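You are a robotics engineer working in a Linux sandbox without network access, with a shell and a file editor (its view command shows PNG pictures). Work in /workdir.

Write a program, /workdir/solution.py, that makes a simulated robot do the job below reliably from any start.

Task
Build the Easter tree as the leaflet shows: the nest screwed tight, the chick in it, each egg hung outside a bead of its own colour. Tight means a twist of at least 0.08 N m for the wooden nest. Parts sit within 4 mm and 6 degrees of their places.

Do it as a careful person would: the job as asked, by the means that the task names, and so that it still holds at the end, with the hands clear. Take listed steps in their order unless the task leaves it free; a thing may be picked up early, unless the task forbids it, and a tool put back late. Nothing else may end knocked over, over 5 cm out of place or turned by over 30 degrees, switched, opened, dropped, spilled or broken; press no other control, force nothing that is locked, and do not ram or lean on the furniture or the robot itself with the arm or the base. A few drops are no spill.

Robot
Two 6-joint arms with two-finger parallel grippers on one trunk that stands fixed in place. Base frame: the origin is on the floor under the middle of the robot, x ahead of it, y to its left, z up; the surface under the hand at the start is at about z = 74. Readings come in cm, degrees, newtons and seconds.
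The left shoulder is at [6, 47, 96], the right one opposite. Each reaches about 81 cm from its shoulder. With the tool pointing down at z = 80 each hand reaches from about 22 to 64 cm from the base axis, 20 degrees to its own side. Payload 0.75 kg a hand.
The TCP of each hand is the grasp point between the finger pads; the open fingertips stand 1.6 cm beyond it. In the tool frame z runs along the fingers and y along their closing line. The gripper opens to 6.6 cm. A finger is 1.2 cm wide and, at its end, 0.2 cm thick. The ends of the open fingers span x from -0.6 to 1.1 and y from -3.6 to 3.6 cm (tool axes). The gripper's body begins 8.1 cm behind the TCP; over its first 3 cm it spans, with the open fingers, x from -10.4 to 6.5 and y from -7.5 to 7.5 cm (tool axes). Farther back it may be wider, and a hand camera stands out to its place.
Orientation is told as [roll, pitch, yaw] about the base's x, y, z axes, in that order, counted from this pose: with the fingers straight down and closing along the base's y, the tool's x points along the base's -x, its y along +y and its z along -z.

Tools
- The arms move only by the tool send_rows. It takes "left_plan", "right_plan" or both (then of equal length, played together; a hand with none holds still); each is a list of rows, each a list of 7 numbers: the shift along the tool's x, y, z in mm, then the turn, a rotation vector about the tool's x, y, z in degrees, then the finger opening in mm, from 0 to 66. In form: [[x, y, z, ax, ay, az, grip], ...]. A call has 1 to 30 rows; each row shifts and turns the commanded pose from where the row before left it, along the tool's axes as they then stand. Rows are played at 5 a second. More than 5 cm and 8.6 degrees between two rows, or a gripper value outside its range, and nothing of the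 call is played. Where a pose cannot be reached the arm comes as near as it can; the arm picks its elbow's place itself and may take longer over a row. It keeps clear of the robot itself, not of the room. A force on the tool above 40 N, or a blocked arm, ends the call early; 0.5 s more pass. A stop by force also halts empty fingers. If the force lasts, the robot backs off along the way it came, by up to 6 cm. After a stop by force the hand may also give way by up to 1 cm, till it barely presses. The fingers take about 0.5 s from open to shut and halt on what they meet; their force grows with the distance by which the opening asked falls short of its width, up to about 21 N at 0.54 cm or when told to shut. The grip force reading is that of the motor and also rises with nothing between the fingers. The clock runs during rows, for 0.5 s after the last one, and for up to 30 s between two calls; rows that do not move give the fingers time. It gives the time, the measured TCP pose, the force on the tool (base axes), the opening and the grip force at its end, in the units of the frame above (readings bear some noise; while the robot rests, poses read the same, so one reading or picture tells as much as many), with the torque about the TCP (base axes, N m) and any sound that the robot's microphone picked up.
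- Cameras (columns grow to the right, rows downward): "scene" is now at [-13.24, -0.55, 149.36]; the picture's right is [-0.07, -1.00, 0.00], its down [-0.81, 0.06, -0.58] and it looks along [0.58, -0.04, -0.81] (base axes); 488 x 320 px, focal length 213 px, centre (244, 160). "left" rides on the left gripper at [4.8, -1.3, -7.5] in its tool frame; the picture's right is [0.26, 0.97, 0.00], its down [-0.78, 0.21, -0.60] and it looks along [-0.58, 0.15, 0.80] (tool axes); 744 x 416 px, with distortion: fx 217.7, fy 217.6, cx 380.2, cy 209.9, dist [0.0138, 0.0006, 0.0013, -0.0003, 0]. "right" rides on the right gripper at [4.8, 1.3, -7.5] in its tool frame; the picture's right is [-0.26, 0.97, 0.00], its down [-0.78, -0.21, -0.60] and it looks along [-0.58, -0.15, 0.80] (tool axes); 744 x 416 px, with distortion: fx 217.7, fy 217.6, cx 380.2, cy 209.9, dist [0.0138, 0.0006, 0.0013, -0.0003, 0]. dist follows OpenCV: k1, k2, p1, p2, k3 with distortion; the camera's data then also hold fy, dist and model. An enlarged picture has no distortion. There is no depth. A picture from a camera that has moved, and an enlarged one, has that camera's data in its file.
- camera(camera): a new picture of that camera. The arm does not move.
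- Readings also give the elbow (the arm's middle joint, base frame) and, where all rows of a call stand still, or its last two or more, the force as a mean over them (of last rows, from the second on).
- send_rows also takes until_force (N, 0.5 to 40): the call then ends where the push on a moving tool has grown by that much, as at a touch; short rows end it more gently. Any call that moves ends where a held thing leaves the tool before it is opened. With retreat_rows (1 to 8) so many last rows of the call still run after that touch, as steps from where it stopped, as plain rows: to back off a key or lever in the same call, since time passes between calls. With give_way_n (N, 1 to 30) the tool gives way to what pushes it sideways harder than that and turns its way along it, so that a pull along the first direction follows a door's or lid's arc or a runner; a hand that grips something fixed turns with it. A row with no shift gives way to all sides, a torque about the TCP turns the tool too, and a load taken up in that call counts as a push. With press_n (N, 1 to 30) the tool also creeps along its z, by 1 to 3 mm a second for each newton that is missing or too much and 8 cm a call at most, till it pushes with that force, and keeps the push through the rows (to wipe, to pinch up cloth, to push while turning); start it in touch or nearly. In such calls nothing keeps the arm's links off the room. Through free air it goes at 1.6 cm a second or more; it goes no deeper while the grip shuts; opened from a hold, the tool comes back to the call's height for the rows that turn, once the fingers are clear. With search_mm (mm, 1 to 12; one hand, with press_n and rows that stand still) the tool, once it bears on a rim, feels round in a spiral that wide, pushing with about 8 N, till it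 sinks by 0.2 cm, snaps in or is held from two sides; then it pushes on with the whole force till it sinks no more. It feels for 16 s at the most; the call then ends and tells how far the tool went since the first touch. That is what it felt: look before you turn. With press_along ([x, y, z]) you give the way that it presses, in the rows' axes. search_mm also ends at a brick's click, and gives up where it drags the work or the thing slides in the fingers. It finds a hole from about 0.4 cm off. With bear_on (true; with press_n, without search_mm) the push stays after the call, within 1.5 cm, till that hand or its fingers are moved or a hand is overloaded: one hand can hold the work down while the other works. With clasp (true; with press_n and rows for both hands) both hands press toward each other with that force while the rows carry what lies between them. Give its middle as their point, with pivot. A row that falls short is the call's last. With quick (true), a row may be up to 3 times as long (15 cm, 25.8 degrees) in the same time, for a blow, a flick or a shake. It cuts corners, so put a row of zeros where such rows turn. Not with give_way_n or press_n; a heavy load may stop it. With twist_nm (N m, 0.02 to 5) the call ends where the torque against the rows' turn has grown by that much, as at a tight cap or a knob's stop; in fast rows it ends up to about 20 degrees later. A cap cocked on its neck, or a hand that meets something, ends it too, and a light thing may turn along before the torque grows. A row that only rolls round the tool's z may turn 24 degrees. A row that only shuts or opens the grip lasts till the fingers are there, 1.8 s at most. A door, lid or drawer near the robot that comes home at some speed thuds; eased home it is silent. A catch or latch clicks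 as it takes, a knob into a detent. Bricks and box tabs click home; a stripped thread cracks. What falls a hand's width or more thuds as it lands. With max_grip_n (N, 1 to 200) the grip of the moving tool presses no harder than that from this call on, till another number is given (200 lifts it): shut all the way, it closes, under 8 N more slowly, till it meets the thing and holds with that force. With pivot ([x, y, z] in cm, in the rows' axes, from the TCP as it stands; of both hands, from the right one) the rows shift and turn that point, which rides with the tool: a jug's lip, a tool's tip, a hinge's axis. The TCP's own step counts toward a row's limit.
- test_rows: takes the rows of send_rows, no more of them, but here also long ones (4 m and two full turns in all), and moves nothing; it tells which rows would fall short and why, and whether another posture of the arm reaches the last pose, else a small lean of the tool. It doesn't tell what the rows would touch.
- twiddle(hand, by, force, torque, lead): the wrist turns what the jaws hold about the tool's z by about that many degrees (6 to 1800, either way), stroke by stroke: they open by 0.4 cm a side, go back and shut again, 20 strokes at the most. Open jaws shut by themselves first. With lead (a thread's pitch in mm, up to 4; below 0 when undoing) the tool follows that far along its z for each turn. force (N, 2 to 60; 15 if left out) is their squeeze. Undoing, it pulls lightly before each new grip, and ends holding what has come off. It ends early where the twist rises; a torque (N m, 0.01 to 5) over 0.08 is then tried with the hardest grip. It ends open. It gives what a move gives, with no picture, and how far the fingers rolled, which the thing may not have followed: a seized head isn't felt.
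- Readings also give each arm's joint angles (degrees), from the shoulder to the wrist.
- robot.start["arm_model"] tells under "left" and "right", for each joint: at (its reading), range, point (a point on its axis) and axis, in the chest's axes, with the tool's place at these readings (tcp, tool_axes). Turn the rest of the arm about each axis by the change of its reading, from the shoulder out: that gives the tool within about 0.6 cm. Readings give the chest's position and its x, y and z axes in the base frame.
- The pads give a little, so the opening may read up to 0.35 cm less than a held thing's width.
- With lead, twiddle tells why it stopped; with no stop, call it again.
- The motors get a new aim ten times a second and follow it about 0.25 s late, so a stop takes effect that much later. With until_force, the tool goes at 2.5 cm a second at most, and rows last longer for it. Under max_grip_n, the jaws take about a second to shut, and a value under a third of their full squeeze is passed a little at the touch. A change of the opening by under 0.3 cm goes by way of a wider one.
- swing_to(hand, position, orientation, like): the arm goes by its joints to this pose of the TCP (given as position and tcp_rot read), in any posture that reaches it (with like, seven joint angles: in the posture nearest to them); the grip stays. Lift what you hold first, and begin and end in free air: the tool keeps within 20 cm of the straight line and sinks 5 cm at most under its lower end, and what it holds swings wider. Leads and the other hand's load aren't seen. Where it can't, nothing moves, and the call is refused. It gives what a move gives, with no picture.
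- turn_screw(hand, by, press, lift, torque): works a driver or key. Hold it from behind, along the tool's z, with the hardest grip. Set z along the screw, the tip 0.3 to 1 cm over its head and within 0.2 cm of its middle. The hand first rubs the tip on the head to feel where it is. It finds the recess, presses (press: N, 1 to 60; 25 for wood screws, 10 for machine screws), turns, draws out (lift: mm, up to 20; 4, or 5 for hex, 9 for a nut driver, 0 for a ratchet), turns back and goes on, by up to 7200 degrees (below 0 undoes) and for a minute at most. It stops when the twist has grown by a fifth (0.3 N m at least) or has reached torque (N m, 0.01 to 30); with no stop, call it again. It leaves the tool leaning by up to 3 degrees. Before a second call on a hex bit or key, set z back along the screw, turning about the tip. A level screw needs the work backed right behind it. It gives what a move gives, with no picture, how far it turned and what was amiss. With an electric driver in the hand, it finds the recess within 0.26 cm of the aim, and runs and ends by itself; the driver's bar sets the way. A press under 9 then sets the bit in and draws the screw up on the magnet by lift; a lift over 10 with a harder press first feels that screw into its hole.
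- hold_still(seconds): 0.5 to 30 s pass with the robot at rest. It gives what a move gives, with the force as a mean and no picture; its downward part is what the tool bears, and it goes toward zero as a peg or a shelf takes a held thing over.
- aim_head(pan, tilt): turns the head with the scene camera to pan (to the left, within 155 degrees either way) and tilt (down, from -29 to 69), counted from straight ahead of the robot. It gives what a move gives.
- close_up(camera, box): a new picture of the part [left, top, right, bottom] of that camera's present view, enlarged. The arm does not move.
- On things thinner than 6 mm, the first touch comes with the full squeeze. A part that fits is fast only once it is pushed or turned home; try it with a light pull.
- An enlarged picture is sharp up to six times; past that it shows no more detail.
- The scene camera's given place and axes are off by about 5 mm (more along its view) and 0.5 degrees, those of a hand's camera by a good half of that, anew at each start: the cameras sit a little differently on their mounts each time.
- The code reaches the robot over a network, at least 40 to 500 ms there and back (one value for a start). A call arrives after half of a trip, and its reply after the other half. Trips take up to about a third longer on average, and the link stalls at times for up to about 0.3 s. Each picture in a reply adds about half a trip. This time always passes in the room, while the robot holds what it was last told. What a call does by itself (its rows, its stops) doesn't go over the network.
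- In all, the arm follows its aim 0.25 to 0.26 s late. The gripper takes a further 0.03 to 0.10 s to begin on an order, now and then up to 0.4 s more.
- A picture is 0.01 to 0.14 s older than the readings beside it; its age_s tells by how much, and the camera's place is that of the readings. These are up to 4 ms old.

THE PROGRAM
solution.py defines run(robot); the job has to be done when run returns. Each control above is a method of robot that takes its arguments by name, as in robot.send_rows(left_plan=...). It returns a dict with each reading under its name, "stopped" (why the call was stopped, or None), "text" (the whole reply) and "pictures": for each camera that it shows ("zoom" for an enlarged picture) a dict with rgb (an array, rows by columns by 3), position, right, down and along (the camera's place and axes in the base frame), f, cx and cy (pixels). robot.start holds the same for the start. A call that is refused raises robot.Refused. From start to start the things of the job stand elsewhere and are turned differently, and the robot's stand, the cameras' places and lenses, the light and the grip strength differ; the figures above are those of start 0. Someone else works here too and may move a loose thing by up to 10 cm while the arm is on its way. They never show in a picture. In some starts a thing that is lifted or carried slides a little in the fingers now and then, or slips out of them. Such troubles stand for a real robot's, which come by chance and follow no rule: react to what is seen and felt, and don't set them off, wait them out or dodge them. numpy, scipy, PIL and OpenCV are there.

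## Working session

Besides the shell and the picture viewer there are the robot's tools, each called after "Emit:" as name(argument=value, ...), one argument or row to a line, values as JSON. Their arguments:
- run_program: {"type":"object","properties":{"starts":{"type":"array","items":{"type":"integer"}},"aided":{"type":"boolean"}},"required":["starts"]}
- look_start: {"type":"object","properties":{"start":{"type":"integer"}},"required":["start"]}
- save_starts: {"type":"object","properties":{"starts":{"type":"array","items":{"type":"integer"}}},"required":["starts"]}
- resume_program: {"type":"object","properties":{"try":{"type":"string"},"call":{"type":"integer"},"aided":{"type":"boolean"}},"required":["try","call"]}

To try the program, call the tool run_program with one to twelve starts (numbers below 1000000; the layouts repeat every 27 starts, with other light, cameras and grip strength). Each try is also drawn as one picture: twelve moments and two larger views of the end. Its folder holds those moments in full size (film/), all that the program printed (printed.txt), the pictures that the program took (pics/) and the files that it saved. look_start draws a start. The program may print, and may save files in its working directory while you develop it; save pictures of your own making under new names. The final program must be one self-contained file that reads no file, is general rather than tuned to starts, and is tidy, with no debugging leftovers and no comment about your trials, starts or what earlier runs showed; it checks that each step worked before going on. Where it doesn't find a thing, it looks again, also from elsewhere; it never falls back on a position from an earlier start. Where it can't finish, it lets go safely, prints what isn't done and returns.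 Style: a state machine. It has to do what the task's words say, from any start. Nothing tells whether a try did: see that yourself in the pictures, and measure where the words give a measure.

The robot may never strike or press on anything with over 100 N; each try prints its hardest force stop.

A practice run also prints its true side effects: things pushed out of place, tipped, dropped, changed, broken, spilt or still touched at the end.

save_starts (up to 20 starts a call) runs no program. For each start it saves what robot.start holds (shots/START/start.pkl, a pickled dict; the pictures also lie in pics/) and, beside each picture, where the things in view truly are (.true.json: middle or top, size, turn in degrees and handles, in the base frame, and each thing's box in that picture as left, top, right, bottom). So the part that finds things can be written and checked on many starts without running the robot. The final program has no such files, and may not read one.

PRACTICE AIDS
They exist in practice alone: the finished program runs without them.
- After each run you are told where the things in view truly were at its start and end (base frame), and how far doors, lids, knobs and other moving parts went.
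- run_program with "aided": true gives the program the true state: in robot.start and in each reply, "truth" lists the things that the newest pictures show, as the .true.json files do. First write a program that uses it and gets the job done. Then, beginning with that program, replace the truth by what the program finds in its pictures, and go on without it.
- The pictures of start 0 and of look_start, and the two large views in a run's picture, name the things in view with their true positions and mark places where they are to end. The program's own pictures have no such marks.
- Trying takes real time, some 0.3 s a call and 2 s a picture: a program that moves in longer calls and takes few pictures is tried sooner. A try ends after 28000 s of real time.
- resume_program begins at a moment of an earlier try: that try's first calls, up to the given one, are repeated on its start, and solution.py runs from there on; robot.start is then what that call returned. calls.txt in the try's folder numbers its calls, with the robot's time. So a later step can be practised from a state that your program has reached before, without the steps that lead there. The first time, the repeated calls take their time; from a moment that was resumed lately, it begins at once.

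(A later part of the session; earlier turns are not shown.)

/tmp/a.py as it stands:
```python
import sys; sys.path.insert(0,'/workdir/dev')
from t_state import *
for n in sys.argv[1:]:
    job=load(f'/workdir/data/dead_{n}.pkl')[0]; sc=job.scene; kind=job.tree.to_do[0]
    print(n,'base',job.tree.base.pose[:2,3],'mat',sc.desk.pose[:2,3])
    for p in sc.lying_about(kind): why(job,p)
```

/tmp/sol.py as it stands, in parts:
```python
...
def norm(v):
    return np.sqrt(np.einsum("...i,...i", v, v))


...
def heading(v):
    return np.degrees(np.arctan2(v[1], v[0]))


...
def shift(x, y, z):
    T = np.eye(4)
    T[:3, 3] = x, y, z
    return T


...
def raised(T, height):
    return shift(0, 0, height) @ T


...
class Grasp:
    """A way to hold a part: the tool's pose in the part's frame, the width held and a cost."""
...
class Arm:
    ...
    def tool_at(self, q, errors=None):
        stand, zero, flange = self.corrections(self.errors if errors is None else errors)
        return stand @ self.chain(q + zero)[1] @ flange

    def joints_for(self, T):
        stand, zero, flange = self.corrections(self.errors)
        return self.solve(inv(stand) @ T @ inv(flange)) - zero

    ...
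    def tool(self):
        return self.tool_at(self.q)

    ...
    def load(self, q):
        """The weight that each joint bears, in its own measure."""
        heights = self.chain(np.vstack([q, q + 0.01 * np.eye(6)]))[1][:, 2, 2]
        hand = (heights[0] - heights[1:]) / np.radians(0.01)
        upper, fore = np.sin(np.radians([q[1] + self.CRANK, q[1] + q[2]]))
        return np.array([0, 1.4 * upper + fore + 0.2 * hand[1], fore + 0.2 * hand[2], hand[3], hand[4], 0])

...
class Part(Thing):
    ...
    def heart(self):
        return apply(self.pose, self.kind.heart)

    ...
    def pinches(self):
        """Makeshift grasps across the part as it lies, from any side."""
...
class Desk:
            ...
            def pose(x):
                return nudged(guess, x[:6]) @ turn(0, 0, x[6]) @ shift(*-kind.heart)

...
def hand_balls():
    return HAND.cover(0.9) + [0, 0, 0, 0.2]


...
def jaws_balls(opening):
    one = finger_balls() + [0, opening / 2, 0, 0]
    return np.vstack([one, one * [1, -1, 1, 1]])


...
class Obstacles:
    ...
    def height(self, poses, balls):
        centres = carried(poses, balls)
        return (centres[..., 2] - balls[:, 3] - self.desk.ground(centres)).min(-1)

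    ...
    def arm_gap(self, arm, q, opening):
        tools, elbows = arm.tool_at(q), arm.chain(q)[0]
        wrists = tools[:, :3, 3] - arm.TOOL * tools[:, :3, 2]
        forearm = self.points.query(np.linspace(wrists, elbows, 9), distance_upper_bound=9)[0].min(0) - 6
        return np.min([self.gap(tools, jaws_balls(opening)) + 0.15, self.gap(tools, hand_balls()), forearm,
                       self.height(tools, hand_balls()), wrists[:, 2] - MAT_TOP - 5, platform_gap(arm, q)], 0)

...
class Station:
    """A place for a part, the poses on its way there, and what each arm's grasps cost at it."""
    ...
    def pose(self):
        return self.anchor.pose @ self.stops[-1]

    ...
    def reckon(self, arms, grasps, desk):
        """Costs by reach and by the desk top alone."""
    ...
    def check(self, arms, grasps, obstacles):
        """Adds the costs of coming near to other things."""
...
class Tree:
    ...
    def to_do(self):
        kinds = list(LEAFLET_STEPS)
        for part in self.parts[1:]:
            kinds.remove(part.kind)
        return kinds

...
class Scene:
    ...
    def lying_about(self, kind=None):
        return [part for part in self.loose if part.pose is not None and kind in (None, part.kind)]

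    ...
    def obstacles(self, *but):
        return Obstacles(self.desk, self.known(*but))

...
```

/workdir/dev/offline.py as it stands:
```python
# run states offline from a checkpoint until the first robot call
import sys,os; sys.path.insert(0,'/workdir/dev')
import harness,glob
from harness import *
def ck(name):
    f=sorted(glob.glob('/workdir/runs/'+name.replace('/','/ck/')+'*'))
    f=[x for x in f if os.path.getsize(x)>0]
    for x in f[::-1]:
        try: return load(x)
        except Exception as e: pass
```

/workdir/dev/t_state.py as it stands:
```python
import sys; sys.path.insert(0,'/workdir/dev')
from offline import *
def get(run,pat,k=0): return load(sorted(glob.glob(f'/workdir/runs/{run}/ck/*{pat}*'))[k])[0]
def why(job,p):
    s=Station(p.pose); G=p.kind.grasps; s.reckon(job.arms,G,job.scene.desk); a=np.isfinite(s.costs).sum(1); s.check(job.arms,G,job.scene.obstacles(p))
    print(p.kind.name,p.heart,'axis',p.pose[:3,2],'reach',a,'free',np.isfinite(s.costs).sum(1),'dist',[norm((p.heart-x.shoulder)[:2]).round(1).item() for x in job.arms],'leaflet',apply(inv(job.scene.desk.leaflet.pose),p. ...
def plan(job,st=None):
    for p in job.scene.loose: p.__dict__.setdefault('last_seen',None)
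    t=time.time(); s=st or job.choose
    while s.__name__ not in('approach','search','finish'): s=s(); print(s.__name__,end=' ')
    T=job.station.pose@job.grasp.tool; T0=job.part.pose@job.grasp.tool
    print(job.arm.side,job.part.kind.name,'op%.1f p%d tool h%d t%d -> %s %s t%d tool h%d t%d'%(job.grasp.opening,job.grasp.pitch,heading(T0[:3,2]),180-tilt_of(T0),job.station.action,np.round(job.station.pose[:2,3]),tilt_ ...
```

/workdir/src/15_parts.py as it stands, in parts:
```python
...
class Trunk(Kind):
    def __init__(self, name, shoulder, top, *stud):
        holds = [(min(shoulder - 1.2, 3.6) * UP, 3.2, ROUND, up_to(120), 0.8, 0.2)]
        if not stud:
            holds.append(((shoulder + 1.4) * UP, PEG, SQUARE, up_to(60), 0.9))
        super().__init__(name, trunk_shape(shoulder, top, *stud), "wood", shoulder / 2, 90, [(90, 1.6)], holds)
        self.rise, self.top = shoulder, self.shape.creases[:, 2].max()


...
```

```bash
cd /workdir && grep -H "left the tool" runs/0{29,30,31,34}_*/log.txt | cut -c1-140; python3 /tmp/a.py 2_2_0 1_2_0 17_1_0 9_1_0 9_1_1 9_1_2; grep -B6 -A2 "short branch .45" data/sim_2_2.txt | head -20; grep -n "short trunk" runs/030_start9/log.txt | sed -n 1,14p | cut -c1-150
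```

```text
runs/030_start17/log.txt:689    < send_rows {'twist_nm': 0.06} stopped in row 13 (right hand): the held thing left the tool; the commanded p
runs/031_start24/log.txt:622    < send_rows {'twist_nm': 0.06} stopped in row 14 (right hand): the held thing left the tool; the commanded p
runs/034_start8/log.txt:780    < send_rows {'twist_nm': 0.06} stopped in row 15 (right hand): the held thing left the tool; the commanded po
2_2_0 base [ 41.91 -15.29] mat [ 40.63 -12.  ]
short branch [44.59 -6.21 75.2 ] axis [0. 0. 1.] reach [36  5] free [0 0] dist [56.2, 65.7] leaflet [-18.18   3.25  -7.53]
1_2_0 base [ 43.9  -17.79] mat [ 39.58 -17.49]
studded trunk piece [ 53.05 -16.63  76.2 ] axis [0.11 0.99 0.  ] reach [18  0] free [0 0] dist [56.0, 79.1] leaflet [-7.37 -0.21 -1.14]
17_1_0 base [ 44.81 -17.25] mat [ 46.01 -12.37]
yellow egg [58.42 -9.28 76.1 ] axis [ 1.   -0.03 -0.07] reach [26  0] free [0 0] dist [64.6, 76.9] leaflet [-8.75  1.97 -1.93]
9_1_0 base [ 47.66 -23.2 ] mat [ 45.78 -22.61]
short trunk piece [65.5   8.46 75.6 ] axis [1.   0.04 0.02] reach [0 0] free [0 0] dist [81.3, 70.9] leaflet [-6.87 24.63 -1.57]
9_1_1 base [ 47.66 -23.2 ] mat [ 45.78 -22.61]
short trunk piece [ 65.48 -27.76  75.6 ] axis [0.67 0.75 0.  ] reach [10  0] free [0 0] dist [62.5, 95.5] leaflet [ -2.24 -11.22   0.69]
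9_1_2 base [ 47.66 -23.2 ] mat [ 45.78 -22.61]
blue egg [ 56.91 -13.55  76.1 ] axis [-0.14 -0.99 -0.07] reach [71  0] free [0 0] dist [60.9, 79.1] leaflet [-11.91   1.62  -3.47]
6:38    find longest branch [33. -8.] t0 m37; long branch [ 33. -38.] t0 m34; short branch [39. -8.] t0 m28; shortest branch [ 39. -38.] t0 m23; chick
76:153 APPROACH t=220 cpu=48 right short trunk piece at [42. 13.] t0 w3.2 p-45 tool h37 t45 -> seat [ 47. -24.] t0 tool h84 t45
78:156    fit locate short trunk piece sup 0.73 [ 0.1   0.06 -0.02  0.48 -0.11 -0.5 ]
80:158    fit locate short trunk piece sup 0.72 [-0.05 -0.04 -0.1   0.09 -0.    0.01]
124:230    find short trunk piece [65.  9.] t88 m17
130:236    find short trunk piece [66.  9.] t84 m12
148:262 APPROACH t=352 cpu=68 left short trunk piece at [66.  9.] t84 w3.2 p-120 tool h-21 t39 -> set_down [36. 10.] t84 tool h-141 t39
150:265    fit locate short trunk piece sup 0.57 [ 0.19  0.09 -0.18 -1.36  3.43  0.03]
151:265    fit locate short trunk piece sup 0.58 [ 0.02 -0.   -0.02 89.85  3.93  3.5 ]
153:267    fit locate short trunk piece sup 0.55 [-0.03 -0.08  0.1   0.05 -0.14 -0.27]
163:290 APPROACH t=391 cpu=71 right short trunk piece at [41. 10.] t89 w3.2 p-60 tool h74 t30 -> seat [ 47. -24.] t0 tool h115 t59
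165:293    fit locate short trunk piece sup 0.77 [ 0.28  0.    0.06  1.53 -0.35 -0.56]
167:295    fit locate short trunk piece sup 0.71 [ 0.01  0.04 -0.01  0.02  0.02 -0.04]
```

```bash
cd /workdir && cat > /tmp/c.py <<'E'
import sys; sys.path.insert(0,'/workdir/dev')
from t_state import *
for n in sys.argv[1:]:
    job=load(f'/workdir/data/dead_{n}.pkl')[0]; sc=job.scene; kind=job.tree.to_do[0]; p=sc.lying_about(kind)[0]
    G=p.pinches(); print(len(G),sorted({(g.pitch,g.width) for g in G}))
    s=Station(p.pose); s.reckon(job.arms,G,sc.desk); a=np.isfinite(s.costs).sum(1); s.check(job.arms,G,sc.obstacles(p)); print(a,np.isfinite(s.costs).sum(1))
    for g in G:
        T=p.pose@g.tool
        if abs(g.pitch)>=45 and T[0,2]>0: print(g.pitch,g.width,round(heading(T[:3,2])),job.left.joints_for(T).round(),job.left.joints_for(raised(T,4)).round())
E
python3 /tmp/c.py 9_1_0; tail -n 10 data/sim1.txt
```

```text
130 [(-52, np.float64(3.5)), (-52, np.float64(4.0)), (-52, np.float64(4.5)), (-52, np.float64(5.0)), (-45, np.float64(3.5)), (-45, np.float64(4.0)), (-45, np.float64(4.5)), (-45, np.float64(5.0)), (-25, np.float64(3.5)), (-25, np.float64(4.0)), (-25, np.float64(4.5)), (-25, np.float64(5.0)), (0, np.float64(3.5)), (0, np.float64(4.0)), (0, np.float64(4.5)), (0, np.float64(5.0)), (25, np.float64(3.5)), (25, np.float64(4.0)), (25, np.float64(4.5)), (25, np.float64(5.0)), (45, np.float64(3.5)), (45, np.float64(4.0)), (45, np.float64(4.5)), (45, np.float64(5.0)), (52, np.float64(3.5)), (52, np.float64(4.0)), (52, np.float64(4.5)), (52, np.float64(5.0))]
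[0 6] [0 0]
-52 5.0 -40 [ 31.  62.  60.  49.  10. -52.] [ 31.  57.  61.  38.  12. -40.]
-45 5.0 -40 [ 31.  64.  52.  19.  20. -22.] [ 31.  59.  54.  17.  23. -20.]
-52 4.5 -30 [ 34.  62.  60. -23.   6.  28.] [ 34.  57.  62. -15.   9.  20.]
-45 4.5 -30 [33. 63. 53. -7. 19. 11.] [33. 59. 54. -6. 22. 10.]
-52 4.5 -20 [ 36.  63.  58. -56.  15.  68.] [ 36.  58.  60. -48.  17.  59.]
-45 4.5 -20 [ 36.  65.  50. -28.  24.  39.] [ 36.  60.  52. -25.  27.  36.]
-52 4.0 -10 [ 39.  65.  52. -59.  26.  77.] [ 39.  60.  54. -54.  27.  72.]
-45 4.0 -10 [ 38.  67.  45. -37.  32.  56.] [ 38.  63.  46. -35.  35.  53.]
-52 3.5 0 [ 41.  70.  43. -56.  38.  80.] [ 41.  65.  45. -54.  39.  77.]
-45 3.5 0 [ 40.  73.  34. -40.  44.  64.] [ 40.  68.  36. -38.  46.  62.]
-52 4.0 10 [ 43.  81.  21. -50.  54.  77.] [ 43.  74.  27. -50.  54.  76.]
-45 3.5 10 [ 42.  83.  12. -39.  60.  66.] [ 42.  79.  12. -38.  63.  64.]
-52 4.5 20 [ 44.  85.  12. -51.  65.  81.] [ 44.  81.  12. -49.  68.  78.]
-45 4.0 20 [ 43.  83.  12. -42.  67.  76.] [ 43.  79.  12. -41.  70.  73.]
-52 4.5 30 [ 45.  85.  12. -52.  74.  88.] [ 45.  81.  12. -51.  76.  85.]
-45 4.5 30 [ 44.  83.  12. -44.  75.  84.] [ 44.  79.  12. -43.  77.  81.]
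-52 5.0 40 [ 46.  84.  12. -52.  82.  94.] [ 46.  81.  12. -52.  84.  91.]
-45 5.0 40 [ 44.  83.  12. -45.  82.  91.] [ 44.  79.  12. -44.  85.  89.]
-52 5.0 50 [ 46.  84.  12. -51.  90. 100.] [ 46.  81.  12. -51.  92.  98.]
-45 5.0 50 [ 44.  83.  12. -44.  90.  98.] [ 44.  79.  12. -44.  92.  96.]
45 5.0 -40 [ 31.  63.  54.  20.  19. 157.] [ 31.  58.  56.  17.  22. 160.]
52 5.0 -40 [ 31.  62.  61.  55.   9. 122.] [ 31.  57.  63.  42.  11. 136.]
45 4.5 -30 [  34.   63.   55.   -8.   17. -167.] [  34.   58.   56.   -7.   21. -169.]
52 4.5 -30 [  34.   62.   61.  -32.    5. -144.] [  34.   57.   63.  -20.    8. -155.]
45 4.5 -20 [  36.   64.   52.  -30.   22. -138.] [  36.   59.   54.  -27.   25. -142.]
52 4.5 -20 [  37.   63.   59.  -61.   15. -107.] [  37.   58.   61.  -52.   16. -117.]
45 4.0 -10 [  38.   67.   47.  -40.   31. -122.] [  38.   62.   48.  -37.   34. -125.]
52 4.0 -10 [  39.   65.   54.  -62.   26. -100.] [  39.   60.   56.  -57.   27. -105.]
45 3.5 0 [  40.   72.   36.  -42.   43. -114.] [  40.   67.   38.  -40.   45. -116.]
52 3.5 0 [ 41.  70.  44. -58.  38. -98.] [  41.   65.   47.  -55.   39. -101.]
45 3.5 10 [  42.   84.   12.  -40.   60. -113.] [  42.   80.   12.  -39.   63. -116.]
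52 4.0 10 [  43.   80.   23.  -52.   53. -101.] [  43.   73.   29.  -51.   54. -102.]
45 4.0 20 [  43.   83.   12.  -43.   67. -104.] [  43.   80.   12.  -42.   70. -106.]
52 4.0 20 [ 45.  85.  12. -51.  66. -98.] [  45.   82.   12.  -50.   68. -101.]
45 4.5 30 [ 44.  83.  12. -44.  75. -96.] [ 44.  80.  12. -44.  78. -98.]
52 4.5 30 [ 46.  85.  12. -52.  74. -91.] [ 46.  82.  12. -51.  76. -94.]
45 5.0 40 [ 45.  83.  12. -45.  83. -88.] [ 45.  80.  12. -45.  85. -91.]
52 5.0 40 [ 46.  85.  12. -52.  83. -85.] [ 46.  81.  12. -52.  85. -88.]
45 5.0 50 [ 45.  83.  12. -44.  90. -81.] [ 45.  80.  12. -44.  92. -84.]
52 5.0 50 [ 46.  84.  12. -51.  91. -79.] [ 46.  81.  12. -51.  93. -82.]
9/2 ok moves 24 cpu 41 worst 5  STUCK ['short trunk piece [66.  8.] t88']
10/2 ok moves 31 cpu 59 worst 8 
11/2 ok moves 24 cpu 35 worst 5 
12/2 ok moves 28 cpu 40 worst 4 
13/2 ok moves 24 cpu 41 worst 6 
14/2 ok moves 25 cpu 43 worst 4 
15/2 ok moves 34 cpu 68 worst 6 
16/2 ok moves 29 cpu 40 worst 5 
17/2 ok moves 33 cpu 59 worst 5 
18/2 ok moves 29 cpu 77 worst 11 
```

```bash
cd /workdir && cat > /tmp/c.py <<'E'
import sys; sys.path.insert(0,'/workdir/dev')
from t_state import *
job=load(f'/workdir/data/dead_9_1_0.pkl')[0]; sc=job.scene; kind=job.tree.to_do[0]; p=sc.lying_about(kind)[0]
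print([(x.kind.name,x.heart.round().tolist()) for x in sc.lying_about() if norm(x.heart-p.heart)<25])
G=p.pinches()+[Grasp(2.2*UP,3.2,a,pt,.8) for a in range(0,360,15) for pt in (-135,-127,127,135)]
s=Station(p.pose); s.reckon(job.arms,G,sc.desk); ob=sc.obstacles(p); arm=job.left
for k in np.flatnonzero(np.isfinite(s.costs[1])):
    g=G[k]; q=arm.joints_for(np.array([p.pose@g.tool@shift(0,0,-b) for b in (0,3,7)])); T=arm.tool_at(q)
    print(g.pitch,g.firm,q[0].round(),ob.gap(T,jaws_balls(g.opening)),ob.gap(T,hand_balls()),ob.height(T,hand_balls()),ob.arm_gap(arm,q,g.opening))
E
python3 /tmp/c.py; python3 - <<'E'
import pickle
d=pickle.load(open('/workdir/shots/0/start.pkl','rb')); print(d['arm_model']['left']['range'], d['arm_model']['left']['at'])
E
```

```text
[('short trunk piece', [66.0, 8.0, 76.0]), ('studded trunk piece', [66.0, 14.0, 76.0]), ('nest', [51.0, 17.0, 75.0]), ('chick', [46.0, 2.0, 77.0])]
-45 False [ 36.  65.  50. -28.  24.  39.] [-0.81  0.34  2.5 ] [2.5 2.5 2.5] [1.71 3.83 6.66] [-0.66  0.49  2.5 ]
-52 False [ 39.  65.  52. -59.  26.  77.] [-0.3   0.95  2.5 ] [2.5 2.5 2.5] [0.48 2.33 4.79] [-0.15  1.1   2.5 ]
-45 False [ 38.  67.  45. -37.  32.  56.] [-0.36  0.95  2.5 ] [2.5 2.5 2.5] [1.71 3.83 6.66] [-0.21  1.1   2.5 ]
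45 False [  36.   64.   52.  -30.   22. -138.] [-0.95  0.34  2.5 ] [-1.03 -0.57  2.5 ] [-0.56  1.57  4.39] [-1.03 -0.57  2.5 ]
45 False [  38.   67.   47.  -40.   31. -122.] [-0.23  0.93  2.5 ] [0.98 1.54 2.5 ] [-0.56  1.57  4.39] [-0.56  1.08  2.5 ]
52 False [  39.   65.   54.  -62.   26. -100.] [-0.29  0.95  2.5 ] [0.93 0.95 2.5 ] [-2.4  -0.56  1.91] [-2.4  -0.56  1.91]
-135 True [ 38.  65.  51. -46.  25.  84.] [-0.46  1.18  2.5 ] [2.5 2.5 2.5] [1.04 3.04 5.7 ] [-0.31  1.33  2.5 ]
-127 True [ 36.  67.  44. -23.  32.  61.] [-0.59  0.94  2.5 ] [2.5 2.5 2.5] [2.34 4.61 7.64] [-0.44  1.09  2.5 ]
127 True [  36.   66.   46.  -25.   31. -117.] [-0.39  0.99  2.5 ] [2.5 2.5 2.5] [0.79 3.06 6.09] [-0.24  1.14  2.5 ]
135 True [ 38.  65.  52. -48.  25. -94.] [-0.11  1.23  2.5 ] [2.09 2.18 2.5 ] [-1.24  0.76  3.43] [-1.24  0.76  2.5 ]
[[-175.0, 175.0], [-104.0, 70.0], [0.0, 0.0], [2.0, 178.0], [-175.0, 175.0], [-105.0, 126.0], [-175.0, 175.0]] [30.05, 4.99, 0.0, 94.69, 0.1, 81.23, 29.91]
```

```bash
cd /workdir && sed -i 's/3.2, ROUND, up_to(120), 0.8, 0.2)/3.2, ROUND, up_to(135), 0.8, 0.2)/' src/15_parts.py && for r in 8 12 15 25 55 57 60; do echo "== $r"; grep -h "  idle\|  twist \|twisted\|twist_nm" runs/034_start$r/log.txt | awk '/idle/{printf "i%s ",$3} /  twist /{printf "t%.3f@%.0f ",$4,$3} /twisted/{printf "[tw %.1f %.3f] ",$3,$4} /twist_nm/{printf "STOP "}'; echo; done; tail -n 8 data/sim1.txt
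```

```text
== 8
i0.056 i0.045 i0.044 i0.063 i0.065 i0.054 i0.03 STOP i-0.037 STOP t0.134@-136 t0.144@-134 t0.156@-132 t0.148@-130 t0.186@-128 t0.223@-126 [tw 17.5 0.223] [tw 8.8 -0.021] [tw 2.3 -0.003] 
== 12
i0.069 i0.05 i0.042 i0.029 i0.053 i0.039 i0.042 STOP t0.157@64 t0.167@66 t0.172@67 t0.193@69 [tw 19.1 0.193] [tw 9.2 -0.021] [tw 2.6 -0.009] 
== 15
i0.017 i0.038 i0.017 i0.011 i0.048 i0.051 i0.013 STOP t0.144@55 t0.135@56 t0.206@59 t0.162@60 [tw 18.7 0.162] [tw 9.5 0.000] [tw 2.9 -0.035] 
== 25
i0.022 i0.011 i0.038 i0.019 i0.022 i0.04 i0.023 STOP t0.112@51 t0.136@53 t0.182@55 t0.183@57 [tw 19.0 0.183] [tw 10.2 -0.024] [tw 4.1 -0.025] 
== 55
i0.017 i0.038 i0.04 i0.029 i0.019 i0.042 i0.06 STOP t0.110@57 t0.164@59 t0.171@61 t0.190@63 [tw 18.6 0.190] [tw 9.0 -0.013] [tw 5.8 -0.051] 
== 57
i0.045 i0.0 i0.059 i0.036 i0.036 i0.047 i0.061 STOP t0.132@59 t0.158@60 t0.205@62 [tw 16.8 0.205] [tw 7.9 -0.049] [tw 3.5 -0.007] 
== 60
i0.035 i0.01 i0.042 i0.03 i0.065 i0.059 i0.037 STOP t0.134@57 t0.114@58 t0.185@60 t0.214@63 [tw 20.3 0.214] [tw 11.3 -0.045] [tw 3.5 -0.025] 
16/2 ok moves 29 cpu 40 worst 5 
17/2 ok moves 33 cpu 59 worst 5 
18/2 ok moves 29 cpu 77 worst 11 
19/2 ok moves 36 cpu 130 worst 43 
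20/2 ok moves 30 cpu 45 worst 5 
21/2 ok moves 28 cpu 45 worst 6 
22/2 ok moves 27 cpu 36 worst 6 
23/2 ok moves 27 cpu 33 worst 5 
```

```bash
cd /workdir && sleep 60; tail -n 3 data/sim1.txt; tools/lint; OMP_NUM_THREADS=1 OPENBLAS_NUM_THREADS=1 python3 dev/t_sim.py 9 0; sed -n 5,9p data/sim_9_0.txt; tools/bk r035; cp dev/stub.py solution.py; cat solution.py; df -h /workdir | tail -1
```

```text
24/2 ok moves 25 cpu 47 worst 6 
25/2 ok moves 25 cpu 38 worst 6 
26/2 ok moves 30 cpu 55 worst 9 
9/0 ok moves 24 cpu 46 worst 7 
right long branch [ 33. -38.] t0 > seat [ 47. -24.] t0
left studded trunk piece [66. 14.] t0 > set_down [51.  8.] t0
left short trunk piece [66.  8.] t88 > set_down [36. 10.] t88
right short trunk piece [35.  9.] t88 > seat [ 47. -24.] t0
right short branch [39. -8.] t0 > seat [ 47. -24.] t0
import os; os.environ['OMP_NUM_THREADS']='1'
import sys; sys.path.insert(0,'/workdir/dev')
import harness
harness.DUMP=True
def run(robot): harness.run(robot,until=lambda job,s: job.setbacks>=6 or job.efforts>14 or harness.P.t>2300)
/dev/vda        252G   16G   66G  20% /
```

Emit:
run_program(
  starts=[48,54,96,100,107,84,90,89,86,91,94],
)

```text
start 48: the program ran to its end; ended at 1354 s after 926 calls; force stops 0; side effects: none; picture: runs/035_start48/film.png
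truly, at the start (base frame, cm): long trunk piece middle [33.2, 18.5, 79.2], turned -126.0 degrees; longest branch middle [27.7, 3.0, 75.7], turned -90.0 degrees; hanging egg middle [46.6, -49.5, 77.7], turned -80.0 degrees; hanging egg middle [29.5, -44.8, 77.7], turned -114.0 degrees; short trunk piece middle [38.7, 23.0, 77.7], turned 75.0 degrees; long branch middle [27.7, -27.0, 75.7], turned -90.0 degrees; hanging egg middle [39.4, -30.7, 77.7], turned -111.0 degrees; hanging egg middle [38.3, -52.2, 77.1], turned 174.0 degrees; short trunk piece middle [49.4, 7.2, 77.7], turned -51.0 degrees; short branch middle [34.0, 3.0, 75.7], turned -90.0 degrees; hanging egg middle [45.6, -56.0, 77.1], turned -152.0 degrees; hanging egg middle [38.5, -46.8, 77.7], turned -86.0 degrees; studded trunk piece middle [43.4, 2.6, 77.3], turned -177.0 degrees; shortest branch middle [34.0, -27.0, 75.7], turned -90.0 degrees; hanging egg middle [48.0, -41.1, 77.7], turned -74.0 degrees; hanging egg middle [36.0, -39.0, 77.7], turned -157.0 degrees
truly, at the end (base frame, cm): long trunk piece middle [42.6, -14.6, 81.4], turned -89.0 degrees; longest branch middle [42.6, -14.6, 84.4], turned -88.0 degrees; hanging egg middle [43.1, -26.2, 81.3], turned -167.0 degrees; hanging egg middle [42.1, -2.9, 81.3], turned 1.0 degrees; short trunk piece middle [42.6, -14.6, 92.2], turned 93.0 degrees; long branch middle [42.6, -14.6, 89.0], turned -179.0 degrees; hanging egg middle [33.2, -14.8, 85.9], turned -65.0 degrees; hanging egg middle [52.3, -14.3, 85.9], turned 91.0 degrees; short trunk piece middle [42.6, -14.6, 87.6], turned 2.0 degrees; short branch middle [42.6, -14.6, 93.5], turned -88.0 degrees; hanging egg middle [42.8, -21.8, 90.5], turned 1.0 degrees; hanging egg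 middle [42.5, -7.5, 90.5], turned 180.0 degrees; studded trunk piece middle [42.6, -14.6, 96.4], turned -87.0 degrees; shortest branch middle [42.6, -14.6, 98.1], turned 2.0 degrees; hanging egg middle [37.4, -14.8, 95.1], turned 91.0 degrees; wooden chick middle [42.6, -14.8, 101.8], turned -11.0 degrees

start 54: the program ran to its end; ended at 1458 s after 929 calls; force stops 0; side effects: none; picture: runs/035_start54/film.png
truly, at the start (base frame, cm): long trunk piece middle [32.6, -13.4, 79.2], turned -16.0 degrees; longest branch middle [27.7, 3.0, 75.7], turned -90.0 degrees; hanging egg middle [61.1, -58.6, 77.1], turned -33.0 degrees; hanging egg middle [50.6, -54.9, 77.1], turned 101.0 degrees; short trunk piece middle [42.9, 29.3, 77.1], turned -84.0 degrees; long branch middle [27.7, -27.0, 75.7], turned -90.0 degrees; hanging egg middle [45.3, -50.6, 77.7], turned -101.0 degrees; hanging egg middle [39.1, -30.0, 77.7], turned -37.0 degrees; short trunk piece middle [42.1, 2.0, 77.7], turned 161.0 degrees; short branch middle [34.0, 3.0, 75.7], turned -90.0 degrees; hanging egg middle [34.3, -47.3, 77.7], turned 116.0 degrees; hanging egg middle [33.1, -40.8, 77.7], turned -19.0 degrees; studded trunk piece middle [67.1, 25.3, 76.7], turned -97.0 degrees; shortest branch middle [34.0, -27.0, 75.7], turned -90.0 degrees; hanging egg middle [39.9, -49.7, 77.7], turned 36.0 degrees; hanging egg middle [55.3, -38.1, 77.7], turned -160.0 degrees
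truly, at the end (base frame, cm): long trunk piece middle [42.0, -15.9, 81.4], turned 78.0 degrees; longest branch middle [42.0, -15.9, 84.4], turned -14.0 degrees; hanging egg middle [30.9, -13.2, 81.3], turned -100.0 degrees; hanging egg middle [53.3, -18.6, 81.3], turned 77.0 degrees; short trunk piece middle [42.0, -15.9, 92.2], turned -102.0 degrees; long branch middle [42.0, -15.9, 89.0], turned 75.0 degrees; hanging egg middle [44.5, -6.5, 85.9], turned -33.0 degrees; hanging egg middle [39.5, -25.0, 85.9], turned -29.0 degrees; short trunk piece middle [42.0, -15.9, 87.6], turned -104.0 degrees; short branch middle [42.0, -15.9, 93.5], turned -14.0 degrees; hanging egg middle [35.0, -14.1, 90.5], turned 76.0 degrees; hanging egg middle [48.7, -17.5, 90.5], turned 94.0 degrees; studded trunk piece middle [42.0, -15.9, 96.4], turned -11.0 degrees; shortest branch middle [42.0, -15.9, 98.1], turned -102.0 degrees; hanging egg middle [40.9, -21.0, 95.1], turned -10.0 degrees; hanging egg middle [43.1, -10.6, 95.1], turned 168.0 degrees

start 96: the program ran to its end; ended at 1507 s after 1136 calls; force stops 0; side effects: none; picture: runs/035_start96/film.png
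truly, at the start (base frame, cm): long trunk piece middle [37.3, -12.0, 79.2], turned 7.0 degrees; longest branch middle [35.6, 6.0, 75.7], turned -84.0 degrees; hanging egg middle [41.3, -43.9, 77.7], turned 30.0 degrees; short trunk piece middle [43.8, 18.5, 77.7], turned 120.0 degrees; long branch middle [37.7, -27.0, 75.7], turned -90.0 degrees; hanging egg middle [57.8, -45.9, 77.7], turned 134.0 degrees; hanging egg middle [49.4, -34.7, 77.7], turned -53.0 degrees; short trunk piece middle [43.8, 9.5, 77.7], turned 27.0 degrees; short branch middle [57.6, 6.2, 75.7], turned 143.0 degrees; hanging egg middle [72.8, -38.2, 77.1], turned -167.0 degrees; hanging egg middle [47.8, -48.8, 77.7], turned 109.0 degrees; studded trunk piece middle [46.3, 32.6, 76.7], turned 55.0 degrees; shortest branch middle [44.0, -27.0, 75.7], turned -90.0 degrees; hanging egg middle [57.3, -54.1, 77.1], turned -140.0 degrees; hanging egg middle [51.4, -25.7, 77.7], turned -66.0 degrees; wooden chick middle [71.7, 20.4, 75.2], turned -58.0 degrees
truly, at the end (base frame, cm): long trunk piece middle [46.2, -20.6, 81.4], turned -19.0 degrees; longest branch middle [46.2, -20.6, 84.4], turned -20.0 degrees; hanging egg middle [35.8, -16.8, 81.3], turned -105.0 degrees; hanging egg middle [57.1, -24.6, 81.3], turned 90.0 degrees; short trunk piece middle [46.2, -20.6, 92.2], turned 163.0 degrees; long branch middle [46.2, -20.6, 89.0], turned -111.0 degrees; hanging egg middle [49.5, -11.6, 85.9], turned 160.0 degrees; hanging egg middle [42.8, -29.6, 85.9], turned -29.0 degrees; short trunk piece middle [46.2, -20.6, 87.6], turned 71.0 degrees; short branch middle [46.2, -20.6, 93.5], turned 161.0 degrees; hanging egg middle [53.0, -22.9, 90.5], turned -107.0 degrees; hanging egg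 middle [39.3, -18.2, 90.5], turned -111.0 degrees; studded trunk piece middle [46.2, -20.6, 96.4], turned 73.0 degrees; shortest branch middle [46.2, -20.6, 98.1], turned -109.0 degrees; hanging egg middle [47.9, -15.7, 95.1], turned 161.0 degrees; hanging egg middle [44.5, -25.5, 95.1], turned -19.0 degrees

start 100: the program ran to its end; ended at 1428 s after 1107 calls; force stops 0; side effects: none; picture: runs/035_start100/film.png
truly, at the start (base frame, cm): long trunk piece middle [46.2, 31.9, 79.2], turned 97.0 degrees; longest branch middle [27.7, 8.0, 75.7], turned -90.0 degrees; hanging egg middle [52.0, -25.0, 77.8], turned -90.0 degrees; hanging egg middle [39.1, -47.3, 77.1], turned -83.0 degrees; short trunk piece middle [42.1, 6.5, 77.7], turned -154.0 degrees; long branch middle [27.7, -22.0, 75.7], turned -90.0 degrees; hanging egg middle [47.6, -52.2, 75.3], turned 23.0 degrees; hanging egg middle [63.4, -37.0, 77.1], turned -54.0 degrees; short trunk piece middle [60.5, 34.2, 75.6], turned -54.0 degrees; short branch middle [34.0, 8.0, 75.7], turned -90.0 degrees; hanging egg middle [31.7, -38.0, 77.7], turned 23.0 degrees; hanging egg middle [56.5, -34.4, 77.7], turned -172.0 degrees; studded trunk piece middle [41.8, 20.7, 77.3], turned -4.0 degrees; shortest branch middle [34.0, -22.0, 75.7], turned -90.0 degrees; hanging egg middle [39.0, -24.3, 77.7], turned 58.0 degrees; hanging egg middle [33.3, -44.0, 77.7], turned 48.0 degrees
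truly, at the end (base frame, cm): long trunk piece middle [41.8, -13.7, 81.4], turned 168.0 degrees; longest branch middle [41.8, -13.7, 84.4], turned -12.0 degrees; hanging egg middle [52.8, -16.1, 81.3], turned -97.0 degrees; hanging egg middle [30.7, -11.3, 81.3], turned 97.0 degrees; short trunk piece middle [41.8, -13.7, 87.6], turned -102.0 degrees; long branch middle [41.8, -13.7, 88.9], turned -102.0 degrees; hanging egg middle [39.9, -23.1, 85.9], turned 153.0 degrees; hanging egg middle [43.8, -4.2, 85.9], turned 153.0 degrees; short trunk piece middle [41.8, -13.7, 92.2], turned -101.0 degrees; short branch middle [41.8, -13.7, 93.5], turned -12.0 degrees; hanging egg middle [34.7, -12.2, 90.5], turned 75.0 degrees; hanging egg middle [48.8, -15.2, 90.5], turned -100.0 degrees; studded trunk piece middle [41.8, -13.7, 96.4], turned 81.0 degrees; shortest branch middle [41.8, -13.7, 98.1], turned -100.0 degrees; hanging egg middle [40.9, -18.9, 95.1], turned 169.0 degrees; hanging egg middle [42.8, -8.5, 95.1], turned 164.0 degrees

start 107: the program ran to its end; ended at 514 s after 430 calls; force stops 0; side effects: none; picture: runs/035_start107/film.png
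truly, at the start (base frame, cm): long trunk piece middle [43.5, 32.2, 78.7], turned 28.0 degrees; longest branch middle [35.4, 15.4, 75.7], turned -89.0 degrees; hanging egg middle [42.5, -48.2, 77.7], turned -139.0 degrees; hanging egg middle [62.1, -54.7, 77.1], turned 170.0 degrees; short trunk piece middle [50.9, 16.0, 77.7], turned -155.0 degrees; long branch middle [32.0, -29.4, 75.7], turned -102.0 degrees; hanging egg middle [45.6, -32.2, 77.7], turned -40.0 degrees; hanging egg middle [39.8, -42.7, 77.7], turned 56.0 degrees; short trunk piece middle [42.1, 26.4, 77.7], turned -15.0 degrees; short branch middle [43.0, 12.7, 75.7], turned -89.0 degrees; hanging egg middle [57.0, -35.4, 77.8], turned -90.0 degrees; hanging egg middle [67.8, -38.1, 75.3], turned 62.0 degrees; studded trunk piece middle [56.6, 22.3, 77.3], turned 129.0 degrees; shortest branch middle [39.0, -27.0, 75.7], turned -90.0 degrees; hanging egg middle [48.2, -57.5, 75.3], turned -15.0 degrees; hanging egg middle [45.6, -40.4, 77.7], turned -120.0 degrees
truly, at the end (base frame, cm): long trunk piece middle [37.2, -10.4, 81.4], turned 10.0 degrees; longest branch middle [37.2, -10.3, 84.4], turned -80.0 degrees; hanging egg middle [42.5, -48.2, 77.7], turned -139.0 degrees; hanging egg middle [62.1, -54.7, 77.1], turned 170.0 degrees; short trunk piece middle [37.2, -10.4, 87.6], turned -170.0 degrees; long branch middle [37.2, -10.4, 89.0], turned -170.0 degrees; hanging egg middle [45.6, -32.2, 77.7], turned -40.0 degrees; hanging egg middle [39.8, -42.7, 77.7], turned 56.0 degrees; short trunk piece middle [37.2, -10.3, 92.2], turned 100.0 degrees; short branch middle [43.0, 12.7, 75.7], turned -89.0 degrees; hanging egg middle [57.0, -35.4, 78.0], turned -90.0 degrees; hanging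 egg middle [67.8, -38.1, 75.3], turned 62.0 degrees; studded trunk piece middle [56.6, 22.3, 77.3], turned 129.0 degrees; shortest branch middle [39.0, -27.0, 75.7], turned -90.0 degrees; hanging egg middle [48.2, -57.5, 75.3], turned -15.0 degrees; hanging egg middle [45.7, -40.4, 77.7], turned -120.0 degrees

start 84: the program ran to its end; ended at 1489 s after 976 calls; force stops 0; side effects: none; picture: runs/035_start84/film.png
truly, at the start (base frame, cm): long trunk piece middle [45.9, 10.9, 79.2], turned -57.0 degrees; longest branch middle [27.7, -7.0, 75.7], turned -90.0 degrees; hanging egg middle [32.0, -67.1, 77.1], turned 122.0 degrees; hanging egg middle [54.5, -62.3, 77.1], turned -32.0 degrees; short trunk piece middle [44.9, 2.8, 77.7], turned 33.0 degrees; long branch middle [27.7, -37.0, 75.7], turned -90.0 degrees; hanging egg middle [39.6, -65.2, 77.1], turned -141.0 degrees; hanging egg middle [52.2, -36.2, 77.7], turned 128.0 degrees; short trunk piece middle [56.0, 23.6, 77.1], turned -74.0 degrees; short branch middle [34.0, -7.0, 75.7], turned -90.0 degrees; hanging egg middle [37.7, -56.7, 77.7], turned 112.0 degrees; hanging egg middle [58.2, -45.8, 77.1], turned 154.0 degrees; studded trunk piece middle [50.8, 4.7, 77.3], turned -19.0 degrees; shortest branch middle [34.0, -37.0, 75.7], turned -90.0 degrees; hanging egg middle [62.6, -48.8, 75.3], turned 126.0 degrees; hanging egg middle [32.3, -53.4, 77.7], turned -124.0 degrees
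truly, at the end (base frame, cm): long trunk piece middle [46.1, -21.7, 81.4], turned -17.0 degrees; longest branch middle [46.1, -21.7, 84.4], turned -109.0 degrees; hanging egg middle [42.4, -32.6, 81.3], turned 152.0 degrees; hanging egg middle [49.8, -10.6, 81.3], turned -26.0 degrees; short trunk piece middle [46.1, -21.7, 87.6], turned 71.0 degrees; long branch middle [46.1, -21.7, 88.9], turned 159.0 degrees; hanging egg middle [37.1, -18.3, 85.9], turned 57.0 degrees; short trunk piece middle [46.1, -21.7, 92.2], turned -107.0 degrees; short branch middle [46.1, -21.7, 93.5], turned -108.0 degrees; hanging egg middle [43.9, -28.5, 90.5], turned -19.0 degrees; hanging egg middle [48.3, -14.9, 90.5], turned 148.0 degrees; studded trunk piece middle [46.1, -21.7, 96.4], turned 73.0 degrees; shortest branch middle [46.1, -21.7, 98.1], turned -19.0 degrees; hanging egg middle [41.2, -20.0, 95.1], turned 72.0 degrees; wooden chick middle [46.4, -21.5, 101.8], turned 117.0 degrees; wooden nest middle [46.1, -21.7, 99.4], turned -144.0 degrees

start 90: the program ran to its end; ended at 1255 s after 960 calls; force stops 0; side effects: none; picture: runs/035_start90/film.png
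truly, at the start (base frame, cm): long trunk piece middle [40.4, 7.7, 79.2], turned 149.0 degrees; longest branch middle [32.7, -7.0, 75.7], turned -90.0 degrees; hanging egg middle [41.9, -56.5, 77.7], turned -137.0 degrees; hanging egg middle [51.4, -35.2, 77.7], turned 98.0 degrees; short trunk piece middle [66.5, 9.2, 75.6], turned 92.0 degrees; long branch middle [32.7, -37.0, 75.7], turned -90.0 degrees; hanging egg middle [38.4, -48.0, 77.7], turned 180.0 degrees; hanging egg middle [71.6, -53.3, 77.1], turned -16.0 degrees; short trunk piece middle [41.9, 13.7, 77.7], turned -67.0 degrees; short branch middle [39.0, -7.0, 75.7], turned -90.0 degrees; hanging egg middle [33.9, -65.6, 77.1], turned -79.0 degrees; studded trunk piece middle [65.6, 14.7, 76.7], turned 111.0 degrees; shortest branch middle [39.0, -37.0, 75.7], turned -90.0 degrees; hanging egg middle [61.2, -46.6, 77.7], turned 105.0 degrees; hanging egg middle [57.8, -36.5, 77.7], turned 78.0 degrees; wooden chick middle [46.0, 2.4, 76.8], turned 0.0 degrees
truly, at the end (base frame, cm): long trunk piece middle [47.4, -23.3, 81.4], turned 158.0 degrees; longest branch middle [47.4, -23.3, 84.4], turned -23.0 degrees; hanging egg middle [36.6, -18.8, 81.3], turned -117.0 degrees; short trunk piece middle [47.4, -23.4, 92.2], turned 157.0 degrees; long branch middle [47.4, -23.3, 89.0], turned 66.0 degrees; hanging egg middle [51.4, -14.6, 85.9], turned -36.0 degrees; hanging egg middle [43.5, -32.1, 85.9], turned -6.0 degrees; short trunk piece middle [47.4, -23.3, 87.6], turned -23.0 degrees; short branch middle [47.4, -23.4, 93.5], turned -25.0 degrees; hanging egg middle [40.8, -20.3, 90.5], turned 63.0 degrees; studded trunk piece middle [47.4, -23.4, 96.4], turned 158.0 degrees; shortest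 branch middle [47.4, -23.3, 98.1], turned -112.0 degrees; hanging egg middle [49.3, -18.7, 95.1], turned -39.0 degrees; hanging egg middle [45.4, -28.3, 95.1], turned 158.0 degrees; wooden chick middle [47.6, -23.6, 101.8], turned 9.0 degrees; wooden nest middle [47.4, -23.4, 99.5], turned -4.0 degrees

start 89: the program ran to its end; ended at 1384 s after 1048 calls; force stops 0; side effects: none; picture: runs/035_start89/film.png
truly, at the start (base frame, cm): long trunk piece middle [54.4, 9.9, 79.2], turned 26.0 degrees; longest branch middle [29.8, 25.5, 75.7], turned 89.0 degrees; hanging egg middle [38.0, -49.1, 77.1], turned 4.0 degrees; hanging egg middle [50.0, -21.6, 77.7], turned -8.0 degrees; short trunk piece middle [30.6, -6.1, 77.7], turned 149.0 degrees; long branch middle [27.7, -22.0, 75.7], turned -90.0 degrees; hanging egg middle [38.0, -42.0, 77.7], turned -14.0 degrees; hanging egg middle [58.4, -38.5, 77.1], turned -135.0 degrees; short trunk piece middle [42.0, 36.9, 77.1], turned 92.0 degrees; short branch middle [37.3, 15.5, 75.7], turned -97.0 degrees; hanging egg middle [45.4, -47.3, 77.1], turned 9.0 degrees; hanging egg middle [48.5, -38.6, 77.7], turned 83.0 degrees; studded trunk piece middle [55.1, 31.1, 77.3], turned -152.0 degrees; shortest branch middle [37.1, -29.1, 75.7], turned 74.0 degrees; hanging egg middle [27.3, -37.7, 77.7], turned -93.0 degrees; hanging egg middle [32.1, -40.6, 77.7], turned -173.0 degrees
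truly, at the end (base frame, cm): long trunk piece middle [40.2, -13.1, 81.4], turned 94.0 degrees; longest branch middle [40.2, -13.1, 84.4], turned 94.0 degrees; hanging egg middle [39.4, -1.4, 81.3], turned -176.0 degrees; hanging egg middle [41.1, -24.7, 81.3], turned -10.0 degrees; short trunk piece middle [40.2, -13.1, 87.6], turned -86.0 degrees; long branch middle [40.2, -13.1, 88.9], turned -176.0 degrees; hanging egg middle [30.9, -13.7, 85.9], turned -68.0 degrees; hanging egg middle [49.9, -12.5, 85.9], turned -80.0 degrees; short trunk piece middle [40.2, -13.1, 92.2], turned -174.0 degrees; short branch middle [40.2, -13.1, 93.5], turned -83.0 degrees; hanging egg middle [41.1, -20.2, 90.5], turned 4.0 degrees; hanging egg middle [39.4, -6.0, 90.5], turned 165.0 degrees; studded trunk piece middle [40.2, -13.1, 96.4], turned -173.0 degrees; shortest branch middle [40.2, -13.1, 98.1], turned 5.0 degrees; hanging egg middle [35.0, -13.6, 95.1], turned 93.0 degrees; wooden chick middle [40.3, -12.8, 101.8], turned 173.0 degrees

start 86: the program ran to its end; ended at 1812 s after 1098 calls; force stops 0; side effects: none; picture: runs/035_start86/film.png
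truly, at the start (base frame, cm): long trunk piece middle [40.3, 20.9, 79.2], turned -166.0 degrees; longest branch middle [32.7, 3.0, 75.7], turned -90.0 degrees; hanging egg middle [68.0, -53.3, 77.1], turned -90.0 degrees; hanging egg middle [35.6, -42.7, 77.7], turned -126.0 degrees; short trunk piece middle [53.0, 19.3, 77.7], turned -127.0 degrees; long branch middle [32.7, -27.0, 75.7], turned -90.0 degrees; hanging egg middle [45.5, -56.6, 75.3], turned 159.0 degrees; hanging egg middle [63.3, -39.4, 77.1], turned 135.0 degrees; short trunk piece middle [44.4, 13.7, 77.7], turned -149.0 degrees; short branch middle [37.7, 5.4, 75.7], turned -93.0 degrees; hanging egg middle [44.8, -25.1, 77.7], turned 2.0 degrees; hanging egg middle [43.1, -57.6, 75.3], turned 168.0 degrees; studded trunk piece middle [56.1, 32.5, 76.7], turned 130.0 degrees; shortest branch middle [39.0, -27.0, 75.7], turned -90.0 degrees; hanging egg middle [50.5, -25.2, 77.7], turned 65.0 degrees; hanging egg middle [38.1, -9.6, 77.7], turned 170.0 degrees
truly, at the end (base frame, cm): long trunk piece middle [43.9, -17.0, 81.4], turned 167.0 degrees; longest branch middle [43.9, -17.0, 84.4], turned -15.0 degrees; hanging egg middle [32.9, -14.1, 81.3], turned -97.0 degrees; short trunk piece middle [43.9, -17.0, 92.2], turned -104.0 degrees; long branch middle [43.9, -17.0, 89.0], turned 73.0 degrees; hanging egg middle [41.1, -26.2, 85.9], turned -30.0 degrees; hanging egg middle [46.7, -7.8, 85.9], turned -26.0 degrees; short trunk piece middle [43.9, -17.0, 87.6], turned -105.0 degrees; short branch middle [43.9, -17.0, 93.5], turned -15.0 degrees; hanging egg middle [37.0, -15.1, 90.5], turned 78.0 degrees; studded trunk piece middle [43.9, -17.0, 96.4], turned 166.0 degrees; shortest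 branch middle [43.9, -17.0, 98.1], turned -105.0 degrees; hanging egg middle [45.2, -12.0, 95.1], turned 164.0 degrees; hanging egg middle [42.6, -21.9, 95.1], turned -17.0 degrees; wooden chick middle [43.7, -16.9, 101.8], turned -90.0 degrees; wooden nest middle [43.9, -17.0, 99.5], turned -174.0 degrees

start 91: the program ran to its end; ended at 1048 s after 1040 calls; force stops 0; side effects: none; picture: runs/035_start91/film.png
truly, at the start (base frame, cm): long trunk piece middle [40.1, 32.5, 75.6], turned -178.0 degrees; longest branch middle [27.7, 3.0, 75.7], turned -90.0 degrees; hanging egg middle [41.4, -57.5, 75.3], turned 21.0 degrees; hanging egg middle [44.0, -40.8, 77.8], turned -90.0 degrees; short trunk piece middle [30.3, 21.1, 77.7], turned -7.0 degrees; long branch middle [27.7, -27.0, 75.7], turned -90.0 degrees; hanging egg middle [62.0, -47.5, 77.1], turned 142.0 degrees; hanging egg middle [28.1, -42.1, 77.7], turned 0.0 degrees; short trunk piece middle [37.9, 21.9, 77.7], turned 175.0 degrees; short branch middle [34.0, 3.0, 75.7], turned -90.0 degrees; hanging egg middle [33.5, -49.8, 77.7], turned 1.0 degrees; studded trunk piece middle [40.6, 4.2, 77.3], turned -34.0 degrees; shortest branch middle [36.8, -34.2, 75.7], turned -75.0 degrees; hanging egg middle [48.2, -57.1, 75.3], turned 178.0 degrees; hanging egg middle [48.0, -29.4, 77.7], turned -108.0 degrees; wooden chick middle [46.7, 14.3, 76.8], turned -57.0 degrees
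truly, at the end (base frame, cm): long trunk piece middle [42.3, -16.1, 81.4], turned -178.0 degrees; longest branch middle [42.3, -16.1, 84.4], turned -89.0 degrees; hanging egg middle [41.4, -57.5, 75.3], turned 21.0 degrees; hanging egg middle [44.0, -40.8, 78.0], turned -90.0 degrees; short trunk piece middle [42.4, -16.1, 87.6], turned 2.0 degrees; long branch middle [42.4, -16.1, 89.0], turned -178.0 degrees; hanging egg middle [62.0, -47.5, 77.1], turned 142.0 degrees; hanging egg middle [28.1, -42.1, 77.7], turned 0.0 degrees; short trunk piece middle [42.4, -16.1, 92.2], turned -87.0 degrees; short branch middle [42.3, -16.1, 93.6], turned -87.0 degrees; hanging egg middle [50.7, -58.7, 77.1], turned 66.0 degrees; hanging egg middle [33.5, -49.8, 77.7], turned 1.0 degrees; studded trunk piece middle [40.6, 4.2, 77.3], turned -34.0 degrees; shortest branch middle [36.8, -34.2, 75.7], turned -75.0 degrees; hanging egg middle [48.2, -57.1, 75.3], turned 178.0 degrees; hanging egg middle [48.0, -29.4, 77.7], turned -108.0 degrees

start 94: the program ran to its end; ended at 1757 s after 1070 calls; force stops 0; side effects: none; picture: runs/035_start94/film.png
truly, at the start (base frame, cm): long trunk piece middle [35.4, 14.1, 79.2], turned 10.0 degrees; longest branch middle [27.7, -7.0, 75.7], turned -90.0 degrees; hanging egg middle [56.9, -66.8, 75.6], turned -6.0 degrees; hanging egg middle [48.6, -35.6, 77.7], turned 104.0 degrees; short trunk piece middle [39.6, 22.3, 77.1], turned -12.0 degrees; long branch middle [27.7, -37.0, 75.7], turned -90.0 degrees; hanging egg middle [35.6, -67.0, 77.1], turned 100.0 degrees; hanging egg middle [47.9, -41.6, 77.7], turned 32.0 degrees; short trunk piece middle [45.5, 10.6, 77.7], turned 159.0 degrees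; short branch middle [34.0, -7.0, 75.7], turned -90.0 degrees; hanging egg middle [37.9, -48.8, 77.7], turned -81.0 degrees; hanging egg middle [36.9, -54.4, 77.7], turned -4.0 degrees; studded trunk piece middle [50.6, 21.8, 75.6], turned -173.0 degrees; shortest branch middle [34.0, -37.0, 75.7], turned -90.0 degrees; hanging egg middle [48.2, -51.1, 77.7], turned 163.0 degrees; hanging egg middle [61.9, -51.9, 77.1], turned -113.0 degrees
truly, at the end (base frame, cm): long trunk piece middle [45.9, -22.2, 81.4], turned -13.0 degrees; longest branch middle [45.9, -22.2, 84.4], turned -104.0 degrees; hanging egg middle [43.0, -33.4, 81.3], turned 157.0 degrees; hanging egg middle [48.9, -10.9, 81.3], turned -20.0 degrees; short trunk piece middle [45.9, -22.2, 92.2], turned -13.0 degrees; long branch middle [45.9, -22.2, 88.9], turned 164.0 degrees; hanging egg middle [37.1, -19.7, 85.9], turned -80.0 degrees; short trunk piece middle [45.9, -22.2, 87.6], turned 165.0 degrees; short branch middle [45.9, -22.2, 93.5], turned -104.0 degrees; hanging egg middle [47.7, -15.2, 90.5], turned 164.0 degrees; hanging egg middle [44.2, -29.3, 90.5], turned -16.0 degrees; studded trunk piece middle [45.9, -22.2, 96.4], turned -102.0 degrees; shortest branch middle [45.9, -22.2, 98.1], turned -13.0 degrees; hanging egg middle [51.1, -23.4, 95.1], turned 81.0 degrees; hanging egg middle [40.8, -21.0, 95.1], turned -104.0 degrees; wooden chick middle [46.2, -22.1, 101.8], turned 111.0 degrees
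```

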